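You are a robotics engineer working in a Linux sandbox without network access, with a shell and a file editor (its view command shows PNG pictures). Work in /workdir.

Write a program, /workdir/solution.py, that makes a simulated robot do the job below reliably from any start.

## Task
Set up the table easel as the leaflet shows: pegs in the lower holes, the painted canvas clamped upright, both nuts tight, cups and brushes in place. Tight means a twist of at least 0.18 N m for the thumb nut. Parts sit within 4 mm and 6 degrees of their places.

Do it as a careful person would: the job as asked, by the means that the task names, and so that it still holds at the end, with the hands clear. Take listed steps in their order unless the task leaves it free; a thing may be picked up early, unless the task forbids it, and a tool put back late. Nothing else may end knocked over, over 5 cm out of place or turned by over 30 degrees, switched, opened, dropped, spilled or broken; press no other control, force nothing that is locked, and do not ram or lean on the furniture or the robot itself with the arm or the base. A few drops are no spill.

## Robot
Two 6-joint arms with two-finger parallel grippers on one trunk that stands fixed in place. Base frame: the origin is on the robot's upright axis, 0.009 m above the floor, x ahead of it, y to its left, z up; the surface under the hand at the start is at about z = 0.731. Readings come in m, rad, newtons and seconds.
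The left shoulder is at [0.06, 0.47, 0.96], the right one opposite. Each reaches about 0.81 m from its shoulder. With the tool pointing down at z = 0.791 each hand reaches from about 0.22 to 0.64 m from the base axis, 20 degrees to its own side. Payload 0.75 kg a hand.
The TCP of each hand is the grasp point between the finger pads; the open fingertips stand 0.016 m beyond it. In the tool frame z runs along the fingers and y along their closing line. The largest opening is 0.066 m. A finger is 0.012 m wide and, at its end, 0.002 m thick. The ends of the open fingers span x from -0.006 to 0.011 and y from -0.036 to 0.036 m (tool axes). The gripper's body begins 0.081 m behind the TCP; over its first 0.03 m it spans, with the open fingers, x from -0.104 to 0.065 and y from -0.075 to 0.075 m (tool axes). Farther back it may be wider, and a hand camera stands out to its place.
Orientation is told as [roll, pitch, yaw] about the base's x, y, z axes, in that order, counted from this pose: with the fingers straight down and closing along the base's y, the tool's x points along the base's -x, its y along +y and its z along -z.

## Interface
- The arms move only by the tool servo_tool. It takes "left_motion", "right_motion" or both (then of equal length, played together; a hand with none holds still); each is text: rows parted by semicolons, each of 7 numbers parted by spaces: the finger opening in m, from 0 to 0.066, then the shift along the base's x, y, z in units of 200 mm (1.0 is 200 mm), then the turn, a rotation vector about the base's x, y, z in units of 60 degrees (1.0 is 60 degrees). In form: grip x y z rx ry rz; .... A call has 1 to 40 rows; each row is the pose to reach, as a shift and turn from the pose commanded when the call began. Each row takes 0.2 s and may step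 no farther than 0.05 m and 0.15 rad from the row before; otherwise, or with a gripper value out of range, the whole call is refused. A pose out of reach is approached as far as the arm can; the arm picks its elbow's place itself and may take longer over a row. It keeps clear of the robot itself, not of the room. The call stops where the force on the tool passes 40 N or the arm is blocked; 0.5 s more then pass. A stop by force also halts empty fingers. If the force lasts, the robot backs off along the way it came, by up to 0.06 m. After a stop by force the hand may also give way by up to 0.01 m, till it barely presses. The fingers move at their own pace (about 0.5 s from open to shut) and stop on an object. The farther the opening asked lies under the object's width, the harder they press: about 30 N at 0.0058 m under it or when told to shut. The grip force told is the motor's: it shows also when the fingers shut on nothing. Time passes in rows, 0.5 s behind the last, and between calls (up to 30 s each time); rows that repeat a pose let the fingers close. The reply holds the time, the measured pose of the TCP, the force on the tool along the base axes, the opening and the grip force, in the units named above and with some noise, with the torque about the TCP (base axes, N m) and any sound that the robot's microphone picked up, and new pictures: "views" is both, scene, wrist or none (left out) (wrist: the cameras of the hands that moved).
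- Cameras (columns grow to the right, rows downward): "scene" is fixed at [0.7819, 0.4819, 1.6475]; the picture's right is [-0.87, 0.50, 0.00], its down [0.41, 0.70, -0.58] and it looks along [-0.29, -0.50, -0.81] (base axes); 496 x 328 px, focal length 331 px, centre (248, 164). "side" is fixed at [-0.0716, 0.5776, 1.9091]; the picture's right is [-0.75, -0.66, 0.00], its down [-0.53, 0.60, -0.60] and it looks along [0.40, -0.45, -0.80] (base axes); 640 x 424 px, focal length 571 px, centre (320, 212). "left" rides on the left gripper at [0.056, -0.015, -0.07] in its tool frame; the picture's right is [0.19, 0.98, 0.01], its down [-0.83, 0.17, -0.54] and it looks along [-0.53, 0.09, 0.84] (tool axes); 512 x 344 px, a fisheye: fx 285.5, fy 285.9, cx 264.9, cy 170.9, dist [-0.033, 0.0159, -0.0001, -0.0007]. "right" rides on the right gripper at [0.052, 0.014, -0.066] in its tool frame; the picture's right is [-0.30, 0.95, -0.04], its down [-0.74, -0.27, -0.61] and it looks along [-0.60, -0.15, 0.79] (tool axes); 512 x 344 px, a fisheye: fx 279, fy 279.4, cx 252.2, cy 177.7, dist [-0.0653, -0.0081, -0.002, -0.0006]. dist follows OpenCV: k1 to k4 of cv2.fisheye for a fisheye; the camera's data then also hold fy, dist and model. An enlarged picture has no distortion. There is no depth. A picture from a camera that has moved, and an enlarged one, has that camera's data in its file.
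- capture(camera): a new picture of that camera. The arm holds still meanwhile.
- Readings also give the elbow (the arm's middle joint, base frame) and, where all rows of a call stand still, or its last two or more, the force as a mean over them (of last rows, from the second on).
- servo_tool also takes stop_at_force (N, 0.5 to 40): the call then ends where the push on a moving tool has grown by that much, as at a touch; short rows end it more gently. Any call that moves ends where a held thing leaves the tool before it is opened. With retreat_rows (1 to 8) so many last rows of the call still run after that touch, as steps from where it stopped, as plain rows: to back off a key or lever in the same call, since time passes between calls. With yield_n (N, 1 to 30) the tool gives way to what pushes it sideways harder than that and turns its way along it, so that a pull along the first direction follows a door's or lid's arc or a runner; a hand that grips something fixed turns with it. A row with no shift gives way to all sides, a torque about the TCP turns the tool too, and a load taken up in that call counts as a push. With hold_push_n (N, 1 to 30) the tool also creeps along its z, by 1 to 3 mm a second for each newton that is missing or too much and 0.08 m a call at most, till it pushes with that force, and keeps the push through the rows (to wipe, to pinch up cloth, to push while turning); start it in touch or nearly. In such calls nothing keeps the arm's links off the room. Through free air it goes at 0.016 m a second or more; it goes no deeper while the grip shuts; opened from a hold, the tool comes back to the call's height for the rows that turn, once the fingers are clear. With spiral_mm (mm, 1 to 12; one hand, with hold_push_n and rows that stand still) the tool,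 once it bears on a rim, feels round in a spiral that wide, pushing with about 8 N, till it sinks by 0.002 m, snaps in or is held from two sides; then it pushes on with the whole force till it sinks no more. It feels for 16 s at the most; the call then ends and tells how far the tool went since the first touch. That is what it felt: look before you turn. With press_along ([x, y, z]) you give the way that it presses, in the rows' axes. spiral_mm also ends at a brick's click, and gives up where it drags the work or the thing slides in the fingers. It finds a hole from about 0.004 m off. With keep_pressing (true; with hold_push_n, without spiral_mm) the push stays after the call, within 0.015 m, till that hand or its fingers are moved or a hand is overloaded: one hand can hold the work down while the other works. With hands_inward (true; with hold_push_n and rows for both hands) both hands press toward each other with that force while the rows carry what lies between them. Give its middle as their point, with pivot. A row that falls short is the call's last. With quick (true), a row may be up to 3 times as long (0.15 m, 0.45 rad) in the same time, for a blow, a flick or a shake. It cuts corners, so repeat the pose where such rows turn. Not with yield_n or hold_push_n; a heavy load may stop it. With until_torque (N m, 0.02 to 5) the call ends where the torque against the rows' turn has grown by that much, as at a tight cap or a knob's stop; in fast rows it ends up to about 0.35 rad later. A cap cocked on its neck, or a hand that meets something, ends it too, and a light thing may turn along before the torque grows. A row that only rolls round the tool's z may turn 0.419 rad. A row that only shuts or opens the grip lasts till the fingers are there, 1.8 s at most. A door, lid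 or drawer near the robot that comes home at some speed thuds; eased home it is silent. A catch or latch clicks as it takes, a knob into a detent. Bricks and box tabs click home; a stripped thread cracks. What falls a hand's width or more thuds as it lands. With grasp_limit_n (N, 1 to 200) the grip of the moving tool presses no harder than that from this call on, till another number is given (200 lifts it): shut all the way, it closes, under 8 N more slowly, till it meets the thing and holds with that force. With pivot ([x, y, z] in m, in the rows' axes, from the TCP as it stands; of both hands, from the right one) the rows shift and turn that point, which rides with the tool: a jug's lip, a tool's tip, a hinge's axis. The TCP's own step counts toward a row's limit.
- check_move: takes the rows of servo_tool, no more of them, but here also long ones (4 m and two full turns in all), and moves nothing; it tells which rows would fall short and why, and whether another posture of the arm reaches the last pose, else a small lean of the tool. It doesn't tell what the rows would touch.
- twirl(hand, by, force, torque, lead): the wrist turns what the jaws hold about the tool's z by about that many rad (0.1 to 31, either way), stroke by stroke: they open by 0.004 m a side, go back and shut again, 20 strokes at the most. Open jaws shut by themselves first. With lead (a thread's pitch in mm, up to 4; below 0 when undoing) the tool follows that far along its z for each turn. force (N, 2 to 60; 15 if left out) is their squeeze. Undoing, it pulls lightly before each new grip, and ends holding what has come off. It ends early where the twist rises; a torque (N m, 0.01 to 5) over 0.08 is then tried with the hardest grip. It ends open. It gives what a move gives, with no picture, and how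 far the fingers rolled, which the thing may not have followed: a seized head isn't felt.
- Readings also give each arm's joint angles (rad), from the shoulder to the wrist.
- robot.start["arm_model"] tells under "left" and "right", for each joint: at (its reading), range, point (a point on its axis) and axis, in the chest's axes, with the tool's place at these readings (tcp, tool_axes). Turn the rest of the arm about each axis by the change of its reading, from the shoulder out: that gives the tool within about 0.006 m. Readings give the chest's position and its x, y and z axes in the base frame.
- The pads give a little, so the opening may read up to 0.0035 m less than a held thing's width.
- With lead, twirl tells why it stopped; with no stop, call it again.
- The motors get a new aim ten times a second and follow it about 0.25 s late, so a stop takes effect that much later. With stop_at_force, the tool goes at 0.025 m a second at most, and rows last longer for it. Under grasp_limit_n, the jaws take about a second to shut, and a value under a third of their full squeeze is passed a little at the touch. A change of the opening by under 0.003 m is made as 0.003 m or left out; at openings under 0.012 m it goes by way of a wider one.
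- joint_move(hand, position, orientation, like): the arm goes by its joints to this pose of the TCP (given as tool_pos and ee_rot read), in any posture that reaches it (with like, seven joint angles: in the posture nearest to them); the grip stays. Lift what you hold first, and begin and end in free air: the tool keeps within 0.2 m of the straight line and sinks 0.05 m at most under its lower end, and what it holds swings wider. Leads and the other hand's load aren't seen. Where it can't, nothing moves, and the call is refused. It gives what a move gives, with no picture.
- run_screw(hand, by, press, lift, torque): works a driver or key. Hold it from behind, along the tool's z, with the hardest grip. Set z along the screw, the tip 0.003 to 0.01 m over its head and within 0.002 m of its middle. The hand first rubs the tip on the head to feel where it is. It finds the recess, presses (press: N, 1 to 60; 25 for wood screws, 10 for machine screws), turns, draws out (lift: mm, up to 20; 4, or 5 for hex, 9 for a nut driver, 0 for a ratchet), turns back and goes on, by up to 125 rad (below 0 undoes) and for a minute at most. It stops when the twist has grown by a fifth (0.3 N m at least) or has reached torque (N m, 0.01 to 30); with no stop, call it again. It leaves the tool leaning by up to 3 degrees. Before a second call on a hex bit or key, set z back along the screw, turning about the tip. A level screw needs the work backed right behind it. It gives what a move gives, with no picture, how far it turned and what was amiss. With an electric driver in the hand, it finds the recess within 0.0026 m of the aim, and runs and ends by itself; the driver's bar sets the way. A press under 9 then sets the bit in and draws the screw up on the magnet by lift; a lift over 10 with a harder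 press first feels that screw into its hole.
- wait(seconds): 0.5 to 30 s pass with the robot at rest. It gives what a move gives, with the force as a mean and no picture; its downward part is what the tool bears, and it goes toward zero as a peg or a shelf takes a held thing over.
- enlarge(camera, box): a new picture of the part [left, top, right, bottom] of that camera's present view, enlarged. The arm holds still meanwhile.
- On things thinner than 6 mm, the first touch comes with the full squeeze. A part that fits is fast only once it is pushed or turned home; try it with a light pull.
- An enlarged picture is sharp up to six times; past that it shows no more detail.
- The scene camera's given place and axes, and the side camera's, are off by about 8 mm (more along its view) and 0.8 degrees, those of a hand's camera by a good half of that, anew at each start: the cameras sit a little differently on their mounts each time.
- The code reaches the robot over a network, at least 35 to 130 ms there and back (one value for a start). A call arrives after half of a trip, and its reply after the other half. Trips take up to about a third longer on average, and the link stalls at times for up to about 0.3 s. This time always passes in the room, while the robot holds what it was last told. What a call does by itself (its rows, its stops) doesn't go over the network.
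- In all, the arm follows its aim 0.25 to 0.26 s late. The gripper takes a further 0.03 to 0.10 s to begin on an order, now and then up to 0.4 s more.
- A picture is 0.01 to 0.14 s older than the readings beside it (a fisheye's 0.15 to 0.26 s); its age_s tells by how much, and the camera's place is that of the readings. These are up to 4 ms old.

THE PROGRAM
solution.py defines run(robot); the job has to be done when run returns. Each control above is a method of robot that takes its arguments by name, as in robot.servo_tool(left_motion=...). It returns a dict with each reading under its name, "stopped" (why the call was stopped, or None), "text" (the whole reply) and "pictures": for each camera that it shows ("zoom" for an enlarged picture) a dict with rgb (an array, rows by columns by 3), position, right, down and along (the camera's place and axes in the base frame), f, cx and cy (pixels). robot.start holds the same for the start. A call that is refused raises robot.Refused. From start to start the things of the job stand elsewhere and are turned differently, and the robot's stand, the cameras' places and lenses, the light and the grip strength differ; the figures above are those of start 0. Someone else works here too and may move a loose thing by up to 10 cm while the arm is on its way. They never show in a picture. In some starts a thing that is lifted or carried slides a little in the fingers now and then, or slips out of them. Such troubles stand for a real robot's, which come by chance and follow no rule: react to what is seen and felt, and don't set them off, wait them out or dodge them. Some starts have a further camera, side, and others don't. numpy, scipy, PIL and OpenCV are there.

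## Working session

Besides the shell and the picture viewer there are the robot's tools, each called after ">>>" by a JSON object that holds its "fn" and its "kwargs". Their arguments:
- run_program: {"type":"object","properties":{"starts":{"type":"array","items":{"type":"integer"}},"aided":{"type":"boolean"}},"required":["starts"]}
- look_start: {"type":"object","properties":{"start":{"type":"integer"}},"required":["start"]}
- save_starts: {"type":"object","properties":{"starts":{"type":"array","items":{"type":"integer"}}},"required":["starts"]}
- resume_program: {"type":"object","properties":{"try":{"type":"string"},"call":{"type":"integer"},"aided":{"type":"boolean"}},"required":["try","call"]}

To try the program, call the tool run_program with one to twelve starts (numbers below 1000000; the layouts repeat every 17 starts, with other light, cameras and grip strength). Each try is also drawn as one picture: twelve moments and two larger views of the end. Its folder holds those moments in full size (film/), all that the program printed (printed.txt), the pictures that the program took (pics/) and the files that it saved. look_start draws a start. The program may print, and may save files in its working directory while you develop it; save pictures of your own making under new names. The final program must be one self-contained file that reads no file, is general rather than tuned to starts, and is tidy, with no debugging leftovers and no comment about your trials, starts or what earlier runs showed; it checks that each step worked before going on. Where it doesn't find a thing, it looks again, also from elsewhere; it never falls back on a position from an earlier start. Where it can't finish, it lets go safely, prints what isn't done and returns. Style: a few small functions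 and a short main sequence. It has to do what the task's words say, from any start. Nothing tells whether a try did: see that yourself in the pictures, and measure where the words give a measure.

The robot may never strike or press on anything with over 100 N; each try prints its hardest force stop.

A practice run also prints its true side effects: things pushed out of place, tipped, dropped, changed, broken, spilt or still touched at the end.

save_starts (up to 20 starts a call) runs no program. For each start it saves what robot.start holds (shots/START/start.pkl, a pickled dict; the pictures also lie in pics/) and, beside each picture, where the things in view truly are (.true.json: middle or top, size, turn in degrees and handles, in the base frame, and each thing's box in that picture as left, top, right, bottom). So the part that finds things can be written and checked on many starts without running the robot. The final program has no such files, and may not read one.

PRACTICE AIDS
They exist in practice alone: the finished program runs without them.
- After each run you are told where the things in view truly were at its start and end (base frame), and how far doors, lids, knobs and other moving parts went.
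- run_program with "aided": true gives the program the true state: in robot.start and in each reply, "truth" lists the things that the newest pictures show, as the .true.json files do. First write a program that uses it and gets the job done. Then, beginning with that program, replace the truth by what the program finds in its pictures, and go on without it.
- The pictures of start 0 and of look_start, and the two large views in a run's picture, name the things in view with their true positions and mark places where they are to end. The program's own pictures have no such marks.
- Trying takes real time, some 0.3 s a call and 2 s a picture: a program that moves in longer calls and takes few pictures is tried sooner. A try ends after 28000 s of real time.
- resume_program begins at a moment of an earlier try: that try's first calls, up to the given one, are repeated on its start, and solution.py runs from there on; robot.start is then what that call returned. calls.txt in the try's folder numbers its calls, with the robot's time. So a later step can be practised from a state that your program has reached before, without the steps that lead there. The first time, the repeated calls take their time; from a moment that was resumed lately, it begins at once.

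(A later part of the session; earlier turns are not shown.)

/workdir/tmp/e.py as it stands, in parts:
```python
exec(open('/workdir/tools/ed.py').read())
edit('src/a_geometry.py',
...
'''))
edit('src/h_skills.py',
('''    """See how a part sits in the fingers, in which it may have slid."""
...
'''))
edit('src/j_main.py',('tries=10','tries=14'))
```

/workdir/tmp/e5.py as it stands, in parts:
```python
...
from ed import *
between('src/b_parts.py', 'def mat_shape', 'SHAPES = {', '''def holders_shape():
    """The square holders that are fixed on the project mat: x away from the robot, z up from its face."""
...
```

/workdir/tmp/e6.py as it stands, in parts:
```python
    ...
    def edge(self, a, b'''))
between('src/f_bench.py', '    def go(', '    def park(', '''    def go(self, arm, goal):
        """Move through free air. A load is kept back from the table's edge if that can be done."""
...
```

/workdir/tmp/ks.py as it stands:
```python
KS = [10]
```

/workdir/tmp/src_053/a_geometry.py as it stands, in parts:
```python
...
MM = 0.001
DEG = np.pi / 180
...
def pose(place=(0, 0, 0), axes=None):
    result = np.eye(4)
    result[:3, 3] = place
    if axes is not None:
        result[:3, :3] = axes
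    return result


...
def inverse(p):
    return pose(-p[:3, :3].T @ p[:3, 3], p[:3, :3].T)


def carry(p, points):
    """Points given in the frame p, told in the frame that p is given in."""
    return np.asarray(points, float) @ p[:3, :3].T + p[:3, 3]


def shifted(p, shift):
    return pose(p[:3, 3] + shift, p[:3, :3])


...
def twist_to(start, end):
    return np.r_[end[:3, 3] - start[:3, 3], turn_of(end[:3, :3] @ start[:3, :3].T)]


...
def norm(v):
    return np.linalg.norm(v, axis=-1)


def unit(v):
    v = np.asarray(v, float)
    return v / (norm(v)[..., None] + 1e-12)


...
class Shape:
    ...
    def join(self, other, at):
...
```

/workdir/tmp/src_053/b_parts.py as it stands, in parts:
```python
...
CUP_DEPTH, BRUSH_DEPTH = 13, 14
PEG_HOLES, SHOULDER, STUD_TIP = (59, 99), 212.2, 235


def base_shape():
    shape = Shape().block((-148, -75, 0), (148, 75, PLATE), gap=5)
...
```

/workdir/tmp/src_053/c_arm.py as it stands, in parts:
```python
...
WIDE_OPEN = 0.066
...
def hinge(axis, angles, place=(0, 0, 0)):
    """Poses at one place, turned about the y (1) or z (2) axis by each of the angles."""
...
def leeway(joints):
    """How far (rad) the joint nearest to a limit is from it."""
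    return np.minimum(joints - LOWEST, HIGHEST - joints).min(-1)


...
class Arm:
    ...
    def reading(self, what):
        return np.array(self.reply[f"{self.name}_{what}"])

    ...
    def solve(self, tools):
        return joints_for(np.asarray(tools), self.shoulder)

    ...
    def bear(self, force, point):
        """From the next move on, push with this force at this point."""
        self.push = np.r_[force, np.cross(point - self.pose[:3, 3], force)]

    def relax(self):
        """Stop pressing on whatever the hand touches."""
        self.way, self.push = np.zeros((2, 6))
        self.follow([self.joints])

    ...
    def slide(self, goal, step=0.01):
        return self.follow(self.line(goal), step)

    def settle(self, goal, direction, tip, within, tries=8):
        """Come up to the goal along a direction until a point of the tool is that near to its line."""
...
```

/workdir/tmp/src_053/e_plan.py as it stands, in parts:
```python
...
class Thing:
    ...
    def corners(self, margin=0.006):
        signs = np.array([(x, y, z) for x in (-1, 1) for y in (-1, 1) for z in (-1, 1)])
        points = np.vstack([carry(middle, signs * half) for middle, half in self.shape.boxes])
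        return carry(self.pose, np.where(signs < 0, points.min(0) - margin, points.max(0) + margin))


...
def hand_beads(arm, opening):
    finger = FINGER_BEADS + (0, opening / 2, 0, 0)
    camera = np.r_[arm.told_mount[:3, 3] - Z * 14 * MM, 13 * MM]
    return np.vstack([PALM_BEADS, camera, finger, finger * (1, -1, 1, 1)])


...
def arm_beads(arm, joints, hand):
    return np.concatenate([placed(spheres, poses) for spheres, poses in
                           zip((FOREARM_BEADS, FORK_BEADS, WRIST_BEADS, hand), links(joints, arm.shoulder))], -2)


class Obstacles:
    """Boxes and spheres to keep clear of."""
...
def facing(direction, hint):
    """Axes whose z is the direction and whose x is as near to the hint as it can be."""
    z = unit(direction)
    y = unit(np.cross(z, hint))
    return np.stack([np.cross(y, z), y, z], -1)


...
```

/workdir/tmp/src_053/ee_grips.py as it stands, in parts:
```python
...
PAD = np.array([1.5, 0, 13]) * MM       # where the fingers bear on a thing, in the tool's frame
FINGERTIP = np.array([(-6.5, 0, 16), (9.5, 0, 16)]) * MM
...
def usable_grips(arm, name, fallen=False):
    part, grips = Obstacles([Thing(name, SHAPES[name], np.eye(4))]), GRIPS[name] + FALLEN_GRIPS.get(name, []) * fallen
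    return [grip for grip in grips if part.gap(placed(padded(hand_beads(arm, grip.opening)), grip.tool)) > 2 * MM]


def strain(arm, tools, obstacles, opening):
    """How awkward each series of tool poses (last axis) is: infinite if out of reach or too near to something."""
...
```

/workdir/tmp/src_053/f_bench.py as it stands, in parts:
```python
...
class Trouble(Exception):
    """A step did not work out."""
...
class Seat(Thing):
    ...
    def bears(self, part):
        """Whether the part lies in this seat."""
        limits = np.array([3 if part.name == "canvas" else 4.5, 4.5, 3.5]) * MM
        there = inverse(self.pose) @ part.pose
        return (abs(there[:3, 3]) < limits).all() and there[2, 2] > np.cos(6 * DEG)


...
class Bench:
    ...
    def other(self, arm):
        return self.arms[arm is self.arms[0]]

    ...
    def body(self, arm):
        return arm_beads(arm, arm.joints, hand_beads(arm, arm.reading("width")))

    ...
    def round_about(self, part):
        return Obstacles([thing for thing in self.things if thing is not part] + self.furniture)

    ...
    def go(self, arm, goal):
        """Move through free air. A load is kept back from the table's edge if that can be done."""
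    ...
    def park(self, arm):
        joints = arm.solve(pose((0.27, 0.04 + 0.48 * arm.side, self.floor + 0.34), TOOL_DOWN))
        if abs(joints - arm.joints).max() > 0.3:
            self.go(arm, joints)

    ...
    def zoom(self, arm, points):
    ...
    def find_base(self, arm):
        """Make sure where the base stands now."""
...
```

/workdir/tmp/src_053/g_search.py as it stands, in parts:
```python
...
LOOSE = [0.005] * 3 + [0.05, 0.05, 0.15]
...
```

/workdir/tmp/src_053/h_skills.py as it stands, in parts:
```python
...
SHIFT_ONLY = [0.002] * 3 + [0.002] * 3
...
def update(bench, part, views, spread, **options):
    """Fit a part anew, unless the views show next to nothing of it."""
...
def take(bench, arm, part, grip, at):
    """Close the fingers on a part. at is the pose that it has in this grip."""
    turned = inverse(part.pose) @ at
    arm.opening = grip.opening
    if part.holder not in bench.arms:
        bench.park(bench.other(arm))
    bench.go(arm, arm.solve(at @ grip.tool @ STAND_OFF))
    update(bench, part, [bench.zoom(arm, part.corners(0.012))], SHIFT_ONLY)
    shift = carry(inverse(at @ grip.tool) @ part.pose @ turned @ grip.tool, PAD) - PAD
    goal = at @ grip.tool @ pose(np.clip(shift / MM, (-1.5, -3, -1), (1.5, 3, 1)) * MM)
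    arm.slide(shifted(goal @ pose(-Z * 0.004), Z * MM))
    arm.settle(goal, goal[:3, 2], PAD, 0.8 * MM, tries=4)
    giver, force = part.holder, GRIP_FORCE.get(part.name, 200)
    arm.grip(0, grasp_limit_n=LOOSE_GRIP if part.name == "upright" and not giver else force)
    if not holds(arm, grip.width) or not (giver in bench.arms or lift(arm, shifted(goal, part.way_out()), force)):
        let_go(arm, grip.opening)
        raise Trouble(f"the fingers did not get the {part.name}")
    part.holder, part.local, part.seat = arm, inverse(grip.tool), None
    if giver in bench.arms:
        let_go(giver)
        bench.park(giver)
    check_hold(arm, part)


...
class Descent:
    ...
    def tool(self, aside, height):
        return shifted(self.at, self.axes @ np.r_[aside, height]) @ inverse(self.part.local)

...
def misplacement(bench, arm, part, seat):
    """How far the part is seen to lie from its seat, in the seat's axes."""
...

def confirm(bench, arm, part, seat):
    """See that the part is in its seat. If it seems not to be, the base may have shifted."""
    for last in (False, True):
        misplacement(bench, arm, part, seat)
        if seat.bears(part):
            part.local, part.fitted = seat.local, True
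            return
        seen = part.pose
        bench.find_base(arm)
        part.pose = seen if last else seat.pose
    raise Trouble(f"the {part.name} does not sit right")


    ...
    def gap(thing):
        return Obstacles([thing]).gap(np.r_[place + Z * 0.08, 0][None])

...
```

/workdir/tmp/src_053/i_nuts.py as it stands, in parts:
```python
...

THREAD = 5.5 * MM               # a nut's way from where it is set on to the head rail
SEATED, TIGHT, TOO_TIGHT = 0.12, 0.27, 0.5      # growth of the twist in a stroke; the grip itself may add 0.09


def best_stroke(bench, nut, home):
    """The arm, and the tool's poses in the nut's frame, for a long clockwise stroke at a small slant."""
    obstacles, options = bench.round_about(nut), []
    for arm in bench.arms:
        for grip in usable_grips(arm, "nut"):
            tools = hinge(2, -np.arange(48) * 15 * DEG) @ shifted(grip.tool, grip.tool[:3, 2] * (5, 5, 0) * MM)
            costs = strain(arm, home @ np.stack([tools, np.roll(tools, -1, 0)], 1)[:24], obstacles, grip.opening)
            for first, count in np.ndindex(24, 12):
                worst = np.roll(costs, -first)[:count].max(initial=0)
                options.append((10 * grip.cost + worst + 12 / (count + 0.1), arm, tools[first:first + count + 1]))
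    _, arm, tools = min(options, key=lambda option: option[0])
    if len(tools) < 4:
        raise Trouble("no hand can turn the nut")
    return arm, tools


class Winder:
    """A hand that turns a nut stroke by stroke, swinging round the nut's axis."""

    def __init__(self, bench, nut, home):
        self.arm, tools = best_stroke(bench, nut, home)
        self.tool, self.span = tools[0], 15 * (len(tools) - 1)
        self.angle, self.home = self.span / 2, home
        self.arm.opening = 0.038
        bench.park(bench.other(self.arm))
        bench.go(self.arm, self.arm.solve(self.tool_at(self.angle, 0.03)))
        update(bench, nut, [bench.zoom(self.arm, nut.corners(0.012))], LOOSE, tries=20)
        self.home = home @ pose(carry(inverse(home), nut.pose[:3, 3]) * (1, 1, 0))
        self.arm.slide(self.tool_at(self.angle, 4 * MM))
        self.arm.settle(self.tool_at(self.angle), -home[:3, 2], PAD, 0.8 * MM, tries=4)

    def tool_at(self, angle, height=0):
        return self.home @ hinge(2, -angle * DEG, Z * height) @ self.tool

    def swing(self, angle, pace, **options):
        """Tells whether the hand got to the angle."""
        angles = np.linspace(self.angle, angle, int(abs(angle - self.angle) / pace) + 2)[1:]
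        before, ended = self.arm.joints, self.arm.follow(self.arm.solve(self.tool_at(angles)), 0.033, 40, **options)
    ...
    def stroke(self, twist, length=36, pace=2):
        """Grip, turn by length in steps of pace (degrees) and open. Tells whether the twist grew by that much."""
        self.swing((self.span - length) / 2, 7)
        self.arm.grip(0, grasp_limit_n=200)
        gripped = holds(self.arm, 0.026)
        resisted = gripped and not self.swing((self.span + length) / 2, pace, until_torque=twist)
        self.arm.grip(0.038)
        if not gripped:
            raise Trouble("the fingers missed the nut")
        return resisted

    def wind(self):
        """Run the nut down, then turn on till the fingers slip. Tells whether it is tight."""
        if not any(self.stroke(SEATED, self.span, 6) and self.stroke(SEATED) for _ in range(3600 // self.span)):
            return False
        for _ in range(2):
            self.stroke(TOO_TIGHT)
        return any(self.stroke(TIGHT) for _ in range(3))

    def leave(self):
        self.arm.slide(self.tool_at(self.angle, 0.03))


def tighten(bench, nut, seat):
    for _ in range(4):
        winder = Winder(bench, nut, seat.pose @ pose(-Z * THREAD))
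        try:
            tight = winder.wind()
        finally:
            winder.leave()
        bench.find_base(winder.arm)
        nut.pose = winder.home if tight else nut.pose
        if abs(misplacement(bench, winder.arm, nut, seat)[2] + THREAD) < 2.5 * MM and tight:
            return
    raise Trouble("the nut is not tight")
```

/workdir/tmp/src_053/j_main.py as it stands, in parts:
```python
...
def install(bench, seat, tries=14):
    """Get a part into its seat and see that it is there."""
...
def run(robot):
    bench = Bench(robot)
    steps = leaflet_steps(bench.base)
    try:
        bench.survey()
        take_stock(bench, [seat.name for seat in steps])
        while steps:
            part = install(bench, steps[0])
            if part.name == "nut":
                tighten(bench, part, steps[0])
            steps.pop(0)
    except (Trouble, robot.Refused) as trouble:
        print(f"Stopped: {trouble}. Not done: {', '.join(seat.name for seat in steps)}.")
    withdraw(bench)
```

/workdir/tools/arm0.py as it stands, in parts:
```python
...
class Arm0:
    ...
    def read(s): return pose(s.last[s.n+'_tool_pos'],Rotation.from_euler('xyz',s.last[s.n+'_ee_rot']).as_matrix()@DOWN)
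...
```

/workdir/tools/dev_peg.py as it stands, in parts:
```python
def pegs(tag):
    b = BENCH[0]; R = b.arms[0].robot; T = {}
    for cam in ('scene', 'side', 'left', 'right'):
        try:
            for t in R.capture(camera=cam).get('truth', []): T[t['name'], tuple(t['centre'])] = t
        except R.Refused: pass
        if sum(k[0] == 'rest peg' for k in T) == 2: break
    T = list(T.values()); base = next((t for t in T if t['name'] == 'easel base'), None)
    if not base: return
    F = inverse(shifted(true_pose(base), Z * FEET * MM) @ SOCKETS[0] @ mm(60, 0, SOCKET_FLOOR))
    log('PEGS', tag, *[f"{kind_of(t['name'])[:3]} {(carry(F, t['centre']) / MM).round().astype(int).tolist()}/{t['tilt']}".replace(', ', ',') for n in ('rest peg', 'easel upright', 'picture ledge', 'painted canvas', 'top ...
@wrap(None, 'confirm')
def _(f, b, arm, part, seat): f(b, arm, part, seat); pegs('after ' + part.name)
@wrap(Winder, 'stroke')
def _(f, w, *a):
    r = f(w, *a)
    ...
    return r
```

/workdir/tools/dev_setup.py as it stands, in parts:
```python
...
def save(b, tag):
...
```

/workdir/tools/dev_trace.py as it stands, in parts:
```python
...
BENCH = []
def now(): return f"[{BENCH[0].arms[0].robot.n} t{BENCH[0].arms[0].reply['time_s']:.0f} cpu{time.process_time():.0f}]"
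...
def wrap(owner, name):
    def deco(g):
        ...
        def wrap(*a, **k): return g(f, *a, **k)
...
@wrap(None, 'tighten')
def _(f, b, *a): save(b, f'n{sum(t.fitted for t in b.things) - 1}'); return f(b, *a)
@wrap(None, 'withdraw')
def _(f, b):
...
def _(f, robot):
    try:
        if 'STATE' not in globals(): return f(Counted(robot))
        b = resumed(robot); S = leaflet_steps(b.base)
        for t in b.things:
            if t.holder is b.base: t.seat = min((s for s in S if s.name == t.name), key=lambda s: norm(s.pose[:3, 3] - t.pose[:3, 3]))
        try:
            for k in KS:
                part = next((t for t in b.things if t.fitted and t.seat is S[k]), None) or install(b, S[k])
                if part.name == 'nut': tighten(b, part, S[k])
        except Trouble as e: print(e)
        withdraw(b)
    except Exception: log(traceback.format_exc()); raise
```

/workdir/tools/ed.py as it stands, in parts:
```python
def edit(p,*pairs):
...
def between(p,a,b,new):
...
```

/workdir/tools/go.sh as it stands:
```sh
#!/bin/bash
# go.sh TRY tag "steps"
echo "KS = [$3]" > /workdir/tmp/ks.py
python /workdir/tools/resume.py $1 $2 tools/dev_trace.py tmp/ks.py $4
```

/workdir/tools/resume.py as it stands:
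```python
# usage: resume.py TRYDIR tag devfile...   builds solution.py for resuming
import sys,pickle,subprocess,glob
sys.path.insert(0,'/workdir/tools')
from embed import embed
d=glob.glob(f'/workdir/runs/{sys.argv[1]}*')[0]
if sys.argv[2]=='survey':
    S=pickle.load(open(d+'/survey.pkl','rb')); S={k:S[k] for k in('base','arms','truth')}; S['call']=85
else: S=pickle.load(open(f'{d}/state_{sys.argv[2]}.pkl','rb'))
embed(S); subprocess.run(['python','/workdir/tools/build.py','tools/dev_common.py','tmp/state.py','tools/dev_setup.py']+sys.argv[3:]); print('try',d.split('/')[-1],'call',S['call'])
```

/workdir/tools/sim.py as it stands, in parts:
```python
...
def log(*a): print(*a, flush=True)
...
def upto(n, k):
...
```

```bash
cd /workdir; grep -av "measure peg" runs/057_start54/log.txt | cut -c1-200
```

```text
prod left 0.6499799432228877 [ 0.19 -0.27  0.95]
 at [-6.6 -4.5 -0.9] [-3.3  3.1  1.8]
PEGS pushing peg [-59,-12,59]/84 peg [60,-13,59]/85 upr [-60,0,119]/11 upr [60,1,119]/11 led [1,-9,76]/11 can [4,-12,130]/11 cla [1,-5,183]/11 [1056 t1760 cpu2]
PEGS pushed peg [-59,-12,59]/84 peg [60,-13,59]/85 upr [-60,0,119]/11 upr [60,1,119]/11 led [1,-9,76]/11 can [4,-12,130]/11 cla [1,-5,183]/11 [1058 t1761 cpu2]
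prod right 0.9119882260682421 [0.3  0.34 0.89]
 at [-6.7  5.7  2.1] [-4.6 -3.1  1.3]
PEGS pushing peg [-59,-11,59]/83 peg [59,-12,59]/85 upr [-60,0,119]/11 upr [60,1,119]/11 led [0,-9,76]/11 can [3,-12,130]/11 cla [0,-5,184]/11 [1072 t1791 cpu6]
PEGS pushed peg [-59,-12,59]/84 peg [59,-13,59]/84 upr [-60,0,119]/11 upr [60,1,119]/11 led [1,-9,77]/11 can [3,-12,130]/11 cla [0,-5,184]/11 [1074 t1792 cpu6]
    0 find_base base moved [-1.1  1.2 -0.  -0.  -0.  -0. ] sup 0.89 552 0.94
SEEN start [ 0.16 -0.88  4.19] 0.75 [-2.42 -1.33  4.46] 0.80
PEGS start peg [-59,-12,59]/84 peg [59,-13,59]/84 upr [-60,0,119]/11 upr [60,1,119]/11 led [1,-9,77]/11 can [3,-12,130]/11 cla [0,-5,184]/11 [1088 t1824 cpu17]
prod right 0.8527299200581225 [-0.19  0.66  0.73]
 at [ 0.3 -0.9  0.7] [0.  1.2 1.5]
 at [-1.5 -0.1 -3.1] [-0.8 -1.7  4.4]
SEEN lip 3 1 [ 0.15 -1.19  4.25] 0.81 [-2.25 -2.13  4.5 ] 0.80
PEGS lip 3 1 peg [-59,-12,59]/84 peg [59,-13,58]/86 upr [-60,-1,119]/10 upr [60,0,119]/10 led [0,-10,76]/4 can [3,-14,131]/11 cla [0,-6,184]/11 [1101 t1840 cpu18]
SEEN lip 3 20 [ 0.48 -1.49  3.8 ] 0.82 [-1.97 -2.3   5.28] 0.83
PEGS lip 3 20 peg [-59,-12,59]/84 peg [60,-14,58]/87 upr [-60,-1,119]/10 upr [60,0,119]/10 led [0,-10,76]/4 can [3,-15,130]/11 cla [0,-6,184]/11 [1107 t1863 cpu18]
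SEEN lip 3 30 [ 0.74 -1.73  3.53] 0.83 [-1.84 -2.56  6.14] 0.82
PEGS lip 3 30 peg [-59,-12,59]/85 peg [60,-15,58]/87 upr [-60,-1,119]/10 upr [60,0,119]/10 led [0,-10,76]/4 can [3,-14,129]/11 cla [0,-6,184]/11 [1113 t1896 cpu18]
SEEN lip 3 30 [ 0.97 -1.84  3.49] 0.83 [-1.87 -3.24  7.08] 0.81
PEGS lip 3 30 peg [-59,-12,59]/85 peg [60,-16,57]/89 upr [-60,-1,119]/10 upr [60,0,119]/10 led [0,-10,76]/4 can [3,-14,129]/11 cla [0,-7,184]/11 [1119 t1930 cpu18]
SEEN lip 3 30 [ 1.17 -1.92  3.83] 0.82 [-2.25 -5.44  9.58] 0.66
PEGS lip 3 30 peg [-59,-12,59]/85 peg [59,-18,56]/94 upr [-60,-1,119]/10 upr [60,0,119]/10 led [0,-11,75]/5 can [3,-15,128]/12 cla [1,-6,183]/12 [1125 t1962 cpu19]
    13 __init__ nut moved [ 1.5 -1.4 -0.2  0.8  0.1  6.1] sup 0.86 78 0.91
SEEN again [ 1.01 -2.14  3.02] 0.79 [-2.38 -5.94  8.76] 0.83
PEGS again peg [-59,-12,59]/85 peg [59,-19,56]/94 upr [-60,0,119]/10 upr [60,0,119]/10 led [0,-10,74]/11 can [4,-14,127]/11 cla [1,-5,182]/11 [1146 t1993 cpu21]
SEEN held 10 [ 0.83 -2.64  4.01] 0.81 [-2.59 -7.47  9.27] 0.83
PEGS held 10 peg [-60,-14,58]/87 peg [59,-20,54]/98 upr [-60,0,119]/10 upr [60,0,119]/10 led [0,-10,73]/11 can [4,-14,127]/11 cla [0,-6,181]/11 [1153 t2007 cpu22]
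SEEN held 10 [ 0.7 -3.3  5.4] 0.83 [-2.71 -8.07  9.46] 0.84
PEGS held 10 peg [-60,-15,57]/88 peg [59,-20,54]/99 upr [-60,0,119]/10 upr [60,0,119]/10 led [0,-11,73]/11 can [4,-14,127]/12 cla [0,-6,181]/12 [1159 t2020 cpu22]
SEEN held 20 [ 0.68 -3.24  4.21] 0.51 [-2.72 -8.87  9.54] 0.79
PEGS held 20 peg [-59,-19,55]/100 peg [59,-20,54]/101 upr [-60,0,119]/10 upr [60,0,119]/10 led [0,-11,72]/11 can [3,-15,125]/11 cla [-1,-6,180]/11 [1165 t2044 cpu22]
prod right 0.8677095137489962 [-0.27  0.6   0.75]
 at [ 0.7 -1.2  0.3] [0.4 0.5 1. ]
 at [-1.4 -0.6 -4.7] [-0.3 -0.4  3.2]
SEEN lip 3 1 [ 0.68 -3.61  4.59] 0.43 [-2.64 -9.13  9.42] 0.76
PEGS lip 3 1 peg [-59,-19,55]/101 peg [59,-20,54]/102 upr [-60,0,119]/10 upr [60,0,119]/10 led [0,-11,72]/10 can [3,-15,125]/12 cla [0,-6,180]/12 [1177 t2058 cpu24]
SEEN lip 3 10 [ 0.9  -4.49  4.04] 0.50 [-2.59 -8.65  9.44] 0.77
PEGS lip 3 10 peg [-59,-19,55]/101 peg [59,-20,54]/101 upr [-60,0,119]/10 upr [60,1,119]/10 led [0,-11,72]/8 can [3,-14,125]/12 cla [0,-5,180]/12 [1183 t2072 cpu24]
SEEN lip 3 10 [ 0.94 -4.6   4.29] 0.43 [-2.55 -8.61  9.5 ] 0.76
PEGS lip 3 10 peg [-59,-19,55]/101 peg [59,-20,54]/101 upr [-60,0,119]/10 upr [60,1,119]/10 led [0,-11,72]/8 can [4,-14,125]/12 cla [0,-5,180]/12 [1189 t2085 cpu25]
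 at [-3.7 -1.  -6.5] [1.3 0.3 2.3]
SEEN lip 10 1 [ 1.14 -9.88  8.88] 0.50 [-2.74 -9.39  9.82] 0.73
PEGS lip 10 1 peg [-59,-19,54]/103 peg [59,-18,54]/104 upr [-60,0,119]/10 upr [60,0,119]/10 led [1,-10,72]/4 can [4,-15,126]/11 cla [0,-6,180]/11 [1196 t2091 cpu25]
SEEN lip 10 10 [ 1.81 -9.97  9.06] 0.59 [-2.7  -9.43  9.91] 0.73
PEGS lip 10 10 peg [-59,-19,54]/103 peg [59,-18,54]/104 upr [-60,0,119]/10 upr [60,0,119]/10 led [1,-10,72]/4 can [4,-14,126]/11 cla [0,-6,180]/11 [1202 t2104 cpu26]
SEEN lip 10 10 [ 0.47 -9.69  9.46] 0.63 [-2.7  -9.54 10.07] 0.72
PEGS lip 10 10 peg [-59,-19,54]/103 peg [59,-19,53]/103 upr [-60,0,119]/10 upr [60,0,119]/10 led [1,-10,72]/4 can [4,-14,126]/11 cla [0,-6,180]/11 [1208 t2118 cpu27]
STATE end call 1210 time 2120.1
```

```bash
cd /workdir; cat tools/ed.py; cat > src/hh_touch.py <<'EOF'


# ---------------------------------------------------------------- pressing with the fingertips

def touches(bench, arm, spot, way, obstacles, count=8000):
    """The cost of bringing shut fingertips along a way to a spot, and the tool's poses before the spot and on it."""
    axes = facing(way + bench.chance.normal(size=(count, 3)) * 0.8, bench.chance.normal(size=(count, 3)))
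    axes = axes[axes[:, :, 2] @ way > 0.4]
    ends = FINGERTIP @ np.swapaxes(axes, 1, 2)
    lead = np.clip(np.diff(ends @ way) / (4 * MM), -0.5, 0.5)       # toward the end of their edge that comes first
    tools = np.tile(np.eye(4), (len(axes), 1, 1))
    tools[:, :3, :3], tools[:, :3, 3] = axes, spot - ends[:, 0] * (0.5 - lead) - ends[:, 1] * (0.5 + lead)
    series = np.stack([pose(-way * 0.018) @ tools, tools], 1)
    costs = strain(arm, series, obstacles, 0) + np.arccos(axes[:, :, 2] @ way) ** 2
    return costs.min(), series[costs.argmin()]


def touch(bench, arm, before, on):
    """Shut the fingers and bring them to a part."""
    way = unit(on[:3, 3] - before[:3, 3])
    bench.park(bench.other(arm))
    arm.grip(0)
    bench.go(arm, arm.solve(before))
    arm.settle(shifted(before, way * 4 * MM), way, PAD, 0.8 * MM, tries=4)
    arm.slide(on, 0.003)


@contextlib.contextmanager
def ledge_steadied(bench, arm, busy):
    """Keep a fingertip on the ledge's lip, clear of the busy spheres. A ledge that tips back works the pegs out."""
    ledge = next(thing for thing in bench.things if thing.name == "ledge")
    down, obstacles = -ledge.pose[:3, 2], bench.round_about(ledge)
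    spot = min(carry(ledge.pose, LIP_ENDS), key=lambda end: norm(end - arm.shoulder))
    obstacles.spheres = busy
    cost, (before, on) = touches(bench, arm, spot, down, obstacles)
    if np.isinf(cost):
        raise Trouble("no hand can steady the ledge")
    touch(bench, arm, before, on)
    arm.bear(down * 3, spot)
    arm.slide(shifted(on, down * MM), 0.003)
    try:
        yield
    finally:
        arm.relax()
        arm.slide(before)
        arm.opening = WIDE_OPEN / 2
EOF
python - <<'EOF'
exec(open('tools/ed.py').read())
edit('src/b_parts.py',("PEG_HOLES, SHOULDER, STUD_TIP = (59, 99), 212.2, 235\n","PEG_HOLES, SHOULDER, STUD_TIP = (59, 99), 212.2, 235\nLIP_ENDS = np.array([(-81, -19.5, 20.8), (81, -19.5, 20.8)]) * MM\nTHREAD = 5.5 * MM               # a nut's way from where it is set on to the head rail\n"))
edit('src/f_bench.py',("""        there = inverse(self.pose) @ part.pose
        return""","""        there = inverse(self.pose) @ part.pose
        there[2, 3] -= np.clip(there[2, 3], -THREAD * (part.name == "nut"), 0)
        return"""))
edit('src/h_skills.py',("    update(bench, part, [bench.zoom(arm, part.corners(0.012))], SHIFT_ONLY)","    update(bench, part, [bench.zoom(arm, part.corners(0.012))], [0.002] * 3 + [0.012] * 3, tries=4)"),
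 ("            part.local, part.fitted = seat.local, True\n","            part.local = seat.local\n"))
between('src/i_nuts.py',"THREAD = 5.5","    def tool_at",'''SEATED, TIGHT, TOO_TIGHT = 0.12, 0.27, 0.5      # growth of the twist in a stroke; the grip itself may add 0.09
ROUND_NUT, OVER_NUT = 0.038, 0.03               # the fingers' opening between strokes, and the height they come from


def best_stroke(bench, nut, home):
    """The arm, and the tool's poses in the nut's frame, for a long clockwise stroke at a small slant."""
    obstacles, options = bench.round_about(nut), []
    for arm in bench.arms:
        for grip in usable_grips(arm, "nut"):
            tools = hinge(2, -np.arange(48) * 15 * DEG) @ shifted(grip.tool, grip.tool[:3, 2] * (5, 5, 0) * MM)
            turning, rising = (np.tile(strain(arm, home @ np.stack([tools, then], 1)[:24], obstacles, grip.opening), 2)
                               for then in (np.roll(tools, -1, 0), pose(Z * OVER_NUT) @ tools))
            for first, count in np.ndindex(24, 12):
                worst = turning[first:first + count].max(initial=0.6 * rising[first + count // 2])
                options.append((10 * grip.cost + worst + 12 / (count + 0.1), arm, tools[first:first + count + 1]))
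    _, arm, tools = min(options, key=lambda option: option[0])
    if len(tools) < 4:
        raise Trouble("no hand can turn the nut")
    return arm, tools


class Winder:
    """A hand that turns a nut stroke by stroke, swinging round the nut's axis."""

    def __init__(self, bench, nut, home):
        self.arm, tools = best_stroke(bench, nut, home)
        self.tool, self.span, self.home = tools[0], 15 * (len(tools) - 1), home
        self.angle = self.entry = self.span // 30 * 15
        swept = arm_beads(self.arm, self.arm.solve(home @ tools), hand_beads(self.arm, ROUND_NUT)).reshape(-1, 4)
        self.room = swept[swept[:, 3] > 0.012] + (0, 0, 0, 0.015)

    def come(self, bench, nut):
        self.arm.opening = ROUND_NUT
        bench.go(self.arm, self.arm.solve(self.tool_at(self.entry, OVER_NUT)))
        update(bench, nut, [bench.zoom(self.arm, nut.corners(0.012))], LOOSE, tries=20, slides=[pose(-Z * THREAD)])
        self.home = self.home @ pose(np.clip(carry(inverse(self.home), nut.pose[:3, 3]), -4 * MM, 4 * MM) * (1, 1, 0))
        self.arm.slide(self.tool_at(self.entry, 4 * MM))
        self.arm.settle(self.tool_at(self.entry), -self.home[:3, 2], PAD, 0.8 * MM, tries=4)

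''')
edit('src/i_nuts.py',("self.arm.grip(0.038)","self.arm.grip(ROUND_NUT)"))
s=open('src/i_nuts.py').read(); s=s[:s.index("    def leave")]+'''    def leave(self):
        self.swing(self.entry, 7)
        self.arm.slide(self.tool_at(self.entry, OVER_NUT))


def tighten(bench, nut, seat):
    winder = Winder(bench, nut, seat.pose @ pose(-Z * THREAD))
    helper = bench.other(winder.arm)
    with ledge_steadied(bench, helper, winder.room):
        winder.come(bench, nut)
        try:
            tight = winder.wind()
        finally:
            winder.leave()
    bench.park(helper)
    bench.find_base(winder.arm)
    nut.pose = winder.home if tight else nut.pose
    if abs(misplacement(bench, winder.arm, nut, seat)[2] + THREAD) > 2.5 * MM or not tight:
        raise Trouble("the nut is not tight")
'''
open('src/i_nuts.py','w').write(s)
edit('src/j_main.py',("""        confirm(bench, arm, part, seat)
    except Trouble:
        part.failures += 1
        raise
    return part
""","""        confirm(bench, arm, part, seat)
        if part.name == "nut":
            tighten(bench, part, seat)
        part.fitted = True
    except Trouble:
        part.failures += 1
        raise
"""),("""            part = install(bench, steps[0])
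            if part.name == "nut":
                tighten(bench, part, steps[0])
""","""            install(bench, steps[0])
"""))
edit('tools/dev_trace.py',("""                part = next((t for t in b.things if t.fitted and t.seat is S[k]), None) or install(b, S[k])
                if part.name == 'nut': tighten(b, part, S[k])
""","""                part = next((t for t in b.things if t.holder is b.base and t.seat is S[k]), None)
                if part and part.name == 'nut': part.fitted = False; tighten(b, part, S[k]); part.fitted = True
                elif not part: install(b, S[k])
"""),("save(b, f'n{sum(t.fitted for t in b.things) - 1}')","save(b, f'n{sum(t.fitted for t in b.things)}')"),
("@wrap(None, 'withdraw')","""@wrap(None, 'touch')
def _(f, b, a, before, on): f(b, a, before, on); log('  touch', a.name, (unit(on[:3, 3] - before[:3, 3]) @ on[:3, :3]).round(2), (twist_to(on, a.pose)[:3] / MM).round(1), a.reading('wrist_force'), now()); a.on = on
@wrap(Winder, 'wind')
def _(f, w):
    a = BENCH[0].other(w.arm); tell = lambda: log('  helper', (twist_to(a.on, a.pose)[:3] / MM).round(1), a.reading('wrist_force'))
    tell(); r = f(w); tell(); return r
@wrap(None, 'withdraw')"""))
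EOF
cat > tmp/p3.py <<'EOF'
exec(open('/workdir/tools/sim.py').read())
for n in range(17):
    out=[]
    for k in (9,10):
        b,part,seat=upto(n,k); part.holder,part.local=b.base,seat.local; t=time.time()
        try:
            w=Winder(b,part,seat.pose@pose(-Z*THREAD)); h=b.other(w.arm); out.append(f'{w.arm.name[0]}{w.span}/{np.arccos(-w.tool[2,2])/DEG:.0f}')
            with ledge_steadied(b,h,w.room):
                L=next(t for t in b.things if t.name=='ledge'); M=L.pose[:3,:3].T@h.pose[:3,:3]
                out.append(f'z{M[:,2].round(1)} x{M[:,0].round(1)} lee{leeway(h.joints):.2f} gap{b.round_about(L).gap(b.body(h))/MM:.1f} {Obstacles([],w.room).gap(b.body(h))/MM:.0f} {time.time()-t:.0f}s'); w.come(b,part); w.leave()
        except Trouble as e: out.append(str(e))
    print(n,' '.join(out),flush=True)
EOF
python tmp/p3.py
```

```text
def edit(p,*pairs):
    p='/workdir/'+p; s=open(p).read()
    for a,b in pairs:
        assert a in s,(p,a)
        s=s.replace(a,b)
    open(p,'w').write(s)
def between(p,a,b,new):
    p='/workdir/'+p; s=open(p).read(); i=s.index(a); j=s.index(b,i+1) if b else len(s)
    open(p,'w').write(s[:i]+new+s[j:])
0 l105/42 z[ 0.1  0.7 -0.7] x[ 1.  -0.   0.1] lee0.54 gap12.2 64 4s r105/42 z[ 0.2  0.6 -0.8] x[-0.8  0.6  0.3] lee0.52 gap7.3 60 3s
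1 r105/42 z[ 0.6  0.3 -0.8] x[ 0.8 -0.6  0.4] lee0.39 gap4.8 28 2s r150/12 z[ 0.2  0.6 -0.8] x[-0.8  0.6  0.2] lee0.43 gap7.8 88 2s
2 l165/6 z[-0.   0.7 -0.8] x[0.9 0.4 0.3] lee0.54 gap7.7 83 4s l105/36 z[ 0.   0.7 -0.7] x[0.7 0.5 0.5] lee0.52 gap11.0 31 3s
3 l90/36 z[ 0.1  0.7 -0.7] x[1.  0.1 0.2] lee0.68 gap12.0 68 4s r105/18 z[-0.   0.7 -0.7] x[-1.   0.1  0.1] lee0.63 gap11.4 84 3s
4 l165/6 z[-0.1  0.7 -0.7] x[0.8 0.4 0.3] lee0.53 gap11.5 87 4s l90/36 z[-0.3  0.6 -0.8] x[-0.9 -0.1  0.3] lee0.30 gap8.8 35 3s
5 r120/36 z[ 0.7  0.1 -0.7] x[ 0.4 -0.9  0.3] lee0.50 gap11.8 36 4s r165/0 z[-0.1  0.7 -0.7] x[-1.   0.   0.1] lee0.61 gap11.6 91 5s
6 r165/0 z[-0.8 -0.  -0.7] x[-0.2 -0.9  0.3] lee0.38 gap11.0 124 4s l135/12 z[ 0.6  0.4 -0.7] x[ 0.8 -0.5  0.3] lee0.57 gap10.6 116 5s
7 l135/18 z[ 0.1  0.7 -0.7] x[ 1.  -0.   0.1] lee0.65 gap10.4 80 5s r120/12 z[-0.   0.7 -0.7] x[-0.9  0.2  0.2] lee0.70 gap8.4 78 5s
8 r120/18 z[ 0.5  0.5 -0.7] x[-0.5  0.8  0.2] lee0.43 gap11.5 43 2s r165/6 z[ 0.5  0.5 -0.7] x[-0.5  0.8  0.2] lee0.43 gap11.5 108 3s
9 l165/6 z[-0.   0.7 -0.7] x[0.9 0.3 0.3] lee0.42 gap11.6 84 5s r105/36 z[ 0.1  0.7 -0.7] x[-0.9  0.4  0.2] lee0.60 gap9.9 64 4s
10 l105/24 z[ 0.1  0.7 -0.7] x[ 1.  -0.   0.1] lee0.63 gap10.6 80 4s r120/30 z[-0.   0.7 -0.7] x[-1.   0.2  0.2] lee0.65 gap8.8 70 4s
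11 l90/30 z[ 0.1  0.7 -0.7] x[ 1.  -0.   0.1] lee0.56 gap10.3 74 4s r165/6 z[ 0.1  0.6 -0.8] x[-0.8  0.5  0.3] lee0.59 gap6.6 85 4s
12 r165/0 z[-0.4  0.5 -0.8] x[-0.9 -0.3  0.3] lee0.52 gap9.1 118 5s r165/0 z[-0.4  0.5 -0.8] x[-0.9 -0.3  0.3] lee0.52 gap9.1 47 5s
13 l120/12 z[-0.   0.7 -0.8] x[0.9 0.4 0.3] lee0.58 gap7.6 79 3s r90/42 z[-0.   0.7 -0.7] x[-0.9  0.2  0.2] lee0.59 gap8.2 62 4s
14 r165/0 z[-0.7  0.2 -0.7] x[ 0.5  0.8 -0.3] lee0.47 gap11.8 122 3s r165/0 z[-0.7  0.2 -0.7] x[ 0.5  0.8 -0.3] lee0.47 gap11.8 51 3s
15 l90/24 z[ 0.2  0.7 -0.7] x[ 1.  -0.1  0.1] lee0.59 gap11.6 79 3s r90/30 z[ 0.1  0.7 -0.7] x[-0.9  0.4  0.2] lee0.62 gap9.7 69 3s
16 l90/30 z[ 0.1  0.7 -0.7] x[ 1.  -0.   0.1] lee0.56 gap12.1 83 3s r105/18 z[ 0.2  0.6 -0.8] x[-0.8  0.6  0.3] lee0.57 gap7.2 77 3s
```

```bash
cd /workdir; tools/go.sh 054_start54 n9 "9,10" tools/dev_peg.py
```

```text
2437 lines
try 054_start54 call 841
```

>>> {"fn": "resume_program", "kwargs": {"try": "054_start54", "call": 841, "aided": true}}

```text
start 54: the program ran to its end; ended at 2114 s after 384 calls; force stops 0; side effects: none; picture: runs/058_start54/film.png
truly, at the start (base frame, m): easel base middle [0.416, -0.03, 0.783], turned -93.0 degrees; easel upright middle [0.598, 0.081, 0.869], turned 85.0 degrees; rest peg middle [0.305, -0.033, 0.768], turned 102.0 degrees; easel upright middle [0.587, -0.059, 0.869], turned 85.0 degrees; rest peg middle [0.286, -0.228, 0.768], turned 96.0 degrees; cross rail middle [0.341, 0.265, 0.758], turned 66.0 degrees; picture ledge middle [0.445, 0.237, 0.762], turned 100.0 degrees; top clamp middle [0.533, 0.221, 0.761], turned 83.0 degrees; head rail middle [0.617, 0.339, 0.757], turned 154.0 degrees; painted canvas middle [0.578, -0.294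, 0.801], turned 85.0 degrees; dipper cup middle [0.351, -0.268, 0.77], turned -24.0 degrees; dipper cup middle [0.42, -0.451, 0.764], turned -45.0 degrees; blue stencil brush middle [0.478, -0.286, 0.812], turned -66.0 degrees; green stencil brush middle [0.483, -0.221, 0.807], turned -146.0 degrees; yellow stencil brush middle [0.451, -0.36, 0.802], turned 47.0 degrees; thumb nut middle [0.414, -0.275, 0.759], turned -113.0 degrees
truly, at the end (base frame, m): easel base middle [0.413, -0.031, 0.783], turned -94.0 degrees; easel upright middle [0.433, 0.028, 0.892], turned 86.0 degrees; rest peg middle [0.414, 0.029, 0.834], turned 79.0 degrees; easel upright middle [0.426, -0.091, 0.892], turned 86.0 degrees; rest peg middle [0.406, -0.09, 0.834], turned 93.0 degrees; cross rail middle [0.415, -0.031, 0.818], turned -94.0 degrees; picture ledge middle [0.412, -0.03, 0.852], turned -94.0 degrees; top clamp middle [0.435, -0.032, 0.956], turned -94.0 degrees; head rail middle [0.447, -0.032, 0.991], turned 85.0 degrees; painted canvas middle [0.416, -0.034, 0.905], turned -93.0 degrees; dipper cup middle [0.351, -0.268, 0.77], turned -24.0 degrees; dipper cup middle [0.42, -0.451, 0.764], turned -45.0 degrees; blue stencil brush middle [0.478, -0.285, 0.812], turned -66.0 degrees; green stencil brush middle [0.483, -0.221, 0.807], turned -146.0 degrees; yellow stencil brush middle [0.451, -0.36, 0.802], turned 47.0 degrees; thumb nut middle [0.446, -0.092, 1.004], turned -150.0 degrees
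fitted 11 [1225 t2114 cpu19] MB 560
```

```bash
cd /workdir; grep -a "PEGS\|helper\|touch\|TROUBLE\|STOP\|MISPL\|Error\|CALL" runs/058_start54/log.txt | cut -c1-170
```

```text
  touch right [-0.2   0.68  0.7 ] [0.8 0.2 1. ] [0.5 0.1 1.1] [851 t1374 cpu5]
  helper [-1.1  0.2 -2.3] [ 1.  -1.2  2.8]
PEGS stroke 3 0.12 peg [-60,-8,58]/84 peg [60,-8,58]/85 upr [-60,0,119]/10 upr [60,0,119]/10 led [0,-10,76]/5 can [2,-14,129]/11 cla [0,-6,184]/12 [875 t1415 cpu5]
PEGS stroke 6 0.12 peg [-59,-8,58]/84 peg [60,-8,58]/85 upr [-60,0,119]/10 upr [60,0,119]/10 led [0,-10,76]/5 can [3,-14,129]/12 cla [0,-6,184]/12 [888 t1446 cpu5]
PEGS stroke 9 0.12 peg [-60,-8,58]/84 peg [60,-9,58]/85 upr [-60,0,119]/10 upr [60,0,119]/10 led [0,-10,76]/5 can [3,-14,129]/12 cla [0,-6,184]/12 [901 t1474 cpu5]
PEGS stroke 12 0.12 peg [-60,-8,58]/84 peg [60,-9,58]/85 upr [-60,0,119]/10 upr [60,0,119]/10 led [0,-10,76]/5 can [3,-14,129]/12 cla [0,-6,184]/12 [914 t1504 cpu5]
PEGS stroke 15 0.12 peg [-60,-8,58]/84 peg [60,-9,58]/85 upr [-60,0,119]/10 upr [60,0,119]/10 led [0,-10,76]/5 can [3,-15,129]/12 cla [0,-7,184]/12 [927 t1534 cpu6]
PEGS stroke 18 0.12 peg [-60,-8,58]/84 peg [60,-9,58]/85 upr [-60,0,119]/10 upr [60,0,119]/10 led [0,-10,76]/5 can [3,-15,129]/12 cla [0,-7,184]/12 [940 t1563 cpu6]
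PEGS stroke 21 0.12 peg [-60,-8,58]/84 peg [60,-9,58]/85 upr [-60,0,119]/10 upr [60,0,119]/10 led [0,-10,76]/5 can [3,-15,129]/12 cla [0,-7,184]/12 [953 t1592 cpu6]
PEGS stroke 24 0.12 peg [-60,-8,58]/84 peg [60,-8,58]/86 upr [-60,0,119]/10 upr [60,0,119]/10 led [0,-10,76]/4 can [3,-15,129]/12 cla [0,-7,184]/12 [966 t1623 cpu6]
    stroke 25 left 90 (90.0, 6) 0.12 STOP 9 [ 0.7 -1.4  1.1] T -0.1 F [-4. -3. -3.] 0.0254 [969 t1629 cpu6]
    stroke 26 left 90 (63.0, 2) 0.12 STOP 33 [-0.3  0.6  2.3] T 0.07 F [-1. -0. -0.] 0.0254 [974 t1635 cpu6]
PEGS stroke 26 0.12 peg [-60,-8,58]/84 peg [60,-8,58]/85 upr [-60,0,119]/10 upr [60,1,119]/10 led [0,-10,76]/5 can [3,-15,129]/12 cla [-1,-6,184]/12 [976 t1637 cpu6]
PEGS stroke 27 0.5 peg [-60,-8,58]/84 peg [60,-8,58]/85 upr [-60,0,119]/10 upr [60,0,119]/10 led [0,-10,76]/5 can [3,-15,129]/12 cla [-1,-6,184]/12 [982 t1647 cpu6]
PEGS stroke 28 0.5 peg [-60,-8,58]/84 peg [60,-8,58]/85 upr [-60,0,119]/10 upr [60,0,119]/10 led [0,-10,76]/5 can [3,-15,129]/12 cla [-1,-6,184]/12 [987 t1658 cpu6]
    stroke 29 left 90 (63.0, 2) 0.27 STOP 29 [-0.  -0.   0.6] T 0.03 F [-2. -2. -0.] 0.0257 [990 t1662 cpu6]
PEGS stroke 29 0.27 peg [-60,-8,58]/84 peg [60,-8,58]/85 upr [-60,0,119]/10 upr [60,1,119]/10 led [0,-10,76]/5 can [4,-15,129]/12 cla [0,-6,184]/12 [992 t1663 cpu6]
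  helper [-2.4  1.1 -2.3] [-1.  -1.1  0.4]
  MISPLACED nut [ 0.6  1.4 -6.1] tilt 0.5
  MISPLACED nut [ 1.1  1.6 -0.6] tilt 0.5
PEGS after nut peg [-60,-8,58]/84 peg [60,-8,58]/84 upr [-60,0,119]/11 upr [60,1,119]/10 led [0,-9,76]/7 can [4,-14,129]/12 cla [0,-5,183]/12 [1077 t1784 cpu13]
  touch left [-0.11 -0.7   0.7 ] [-0.  -0.5 -1.1] [ 0.1 -0.4  0.9] [1083 t1800 cpu16]
  helper [-1.3  0.1 -2. ] [ 1.4 -3.2  1.2]
PEGS stroke 3 0.12 peg [-60,-8,58]/85 peg [60,-8,58]/84 upr [-60,0,119]/10 upr [60,1,119]/11 led [-1,-10,76]/5 can [3,-14,129]/13 cla [0,-6,184]/13 [1103 t1840 cpu17]
PEGS stroke 6 0.12 peg [-60,-8,58]/85 peg [60,-8,58]/84 upr [-60,0,119]/10 upr [60,1,119]/10 led [-1,-10,76]/5 can [3,-16,130]/13 cla [0,-6,184]/13 [1116 t1876 cpu17]
PEGS stroke 9 0.12 peg [-60,-8,58]/85 peg [59,-8,58]/84 upr [-60,0,119]/10 upr [59,1,119]/10 led [-1,-10,76]/5 can [3,-15,130]/13 cla [0,-6,184]/13 [1129 t1913 cpu17]
PEGS stroke 12 0.12 peg [-60,-8,58]/85 peg [60,-8,58]/84 upr [-60,0,119]/10 upr [60,1,119]/10 led [-1,-10,76]/5 can [3,-16,130]/13 cla [0,-6,184]/13 [1142 t1948 cpu17]
PEGS stroke 15 0.12 peg [-59,-8,58]/85 peg [60,-8,58]/84 upr [-60,0,119]/10 upr [59,1,119]/10 led [0,-10,76]/5 can [4,-15,130]/13 cla [0,-6,184]/13 [1155 t1982 cpu17]
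PEGS stroke 18 0.12 peg [-59,-8,58]/85 peg [60,-8,58]/84 upr [-60,0,119]/10 upr [59,1,119]/11 led [-1,-10,76]/5 can [4,-15,130]/13 cla [0,-6,184]/13 [1168 t2018 cpu17]
    stroke 21 right 105 (105.0, 6) 0.12 STOP 54 [ 1.8 -1.2  0.4] T -0.15 F [ 0. -1. -1.] 0.0254 [1179 t2048 cpu18]
PEGS stroke 21 0.12 peg [-59,-9,58]/85 peg [60,-8,58]/84 upr [-60,0,119]/10 upr [59,1,119]/10 led [0,-10,76]/5 can [4,-15,129]/13 cla [0,-6,184]/13 [1181 t2050 cpu18]
    stroke 22 right 105 (70.5, 2) 0.12 STOP 36 [ 0.3 -1.2  0.7] T -0.13 F [ 3. -3. -3.] 0.026 [1185 t2054 cpu18]
PEGS stroke 22 0.12 peg [-59,-9,58]/85 peg [60,-8,58]/84 upr [-60,0,119]/10 upr [59,1,119]/10 led [0,-10,76]/5 can [4,-15,129]/13 cla [0,-6,184]/13 [1187 t2056 cpu18]
PEGS stroke 23 0.5 peg [-60,-8,58]/85 peg [59,-9,58]/84 upr [-60,0,119]/10 upr [59,0,119]/10 led [-1,-10,76]/5 can [3,-15,129]/13 cla [-1,-6,184]/13 [1193 t2064 cpu18]
PEGS stroke 24 0.5 peg [-60,-8,58]/85 peg [59,-8,58]/84 upr [-60,0,119]/10 upr [59,1,119]/10 led [-1,-10,76]/5 can [3,-15,129]/13 cla [0,-6,184]/13 [1198 t2073 cpu18]
PEGS stroke 25 0.27 peg [-60,-8,58]/85 peg [59,-8,58]/84 upr [-60,0,119]/10 upr [59,1,119]/10 led [-1,-10,76]/6 can [3,-15,129]/13 cla [0,-6,184]/13 [1203 t2083 cpu18]
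    stroke 26 right 105 (70.5, 2) 0.27 STOP 35 [ 0.4 -2.5  0.1] T -0.16 F [ 1. -3. -2.] 0.0257 [1206 t2087 cpu18]
PEGS stroke 26 0.27 peg [-60,-8,58]/84 peg [59,-8,58]/84 upr [-60,0,119]/10 upr [59,2,119]/10 led [-1,-9,76]/6 can [3,-14,129]/13 cla [-1,-5,184]/13 [1208 t2089 cpu18]
  helper [-0.7  0.3 -1.6] [-0.1 -0.4  1. ]
  MISPLACED nut [ 0.5  1.5 -6.7] tilt 0.4
```

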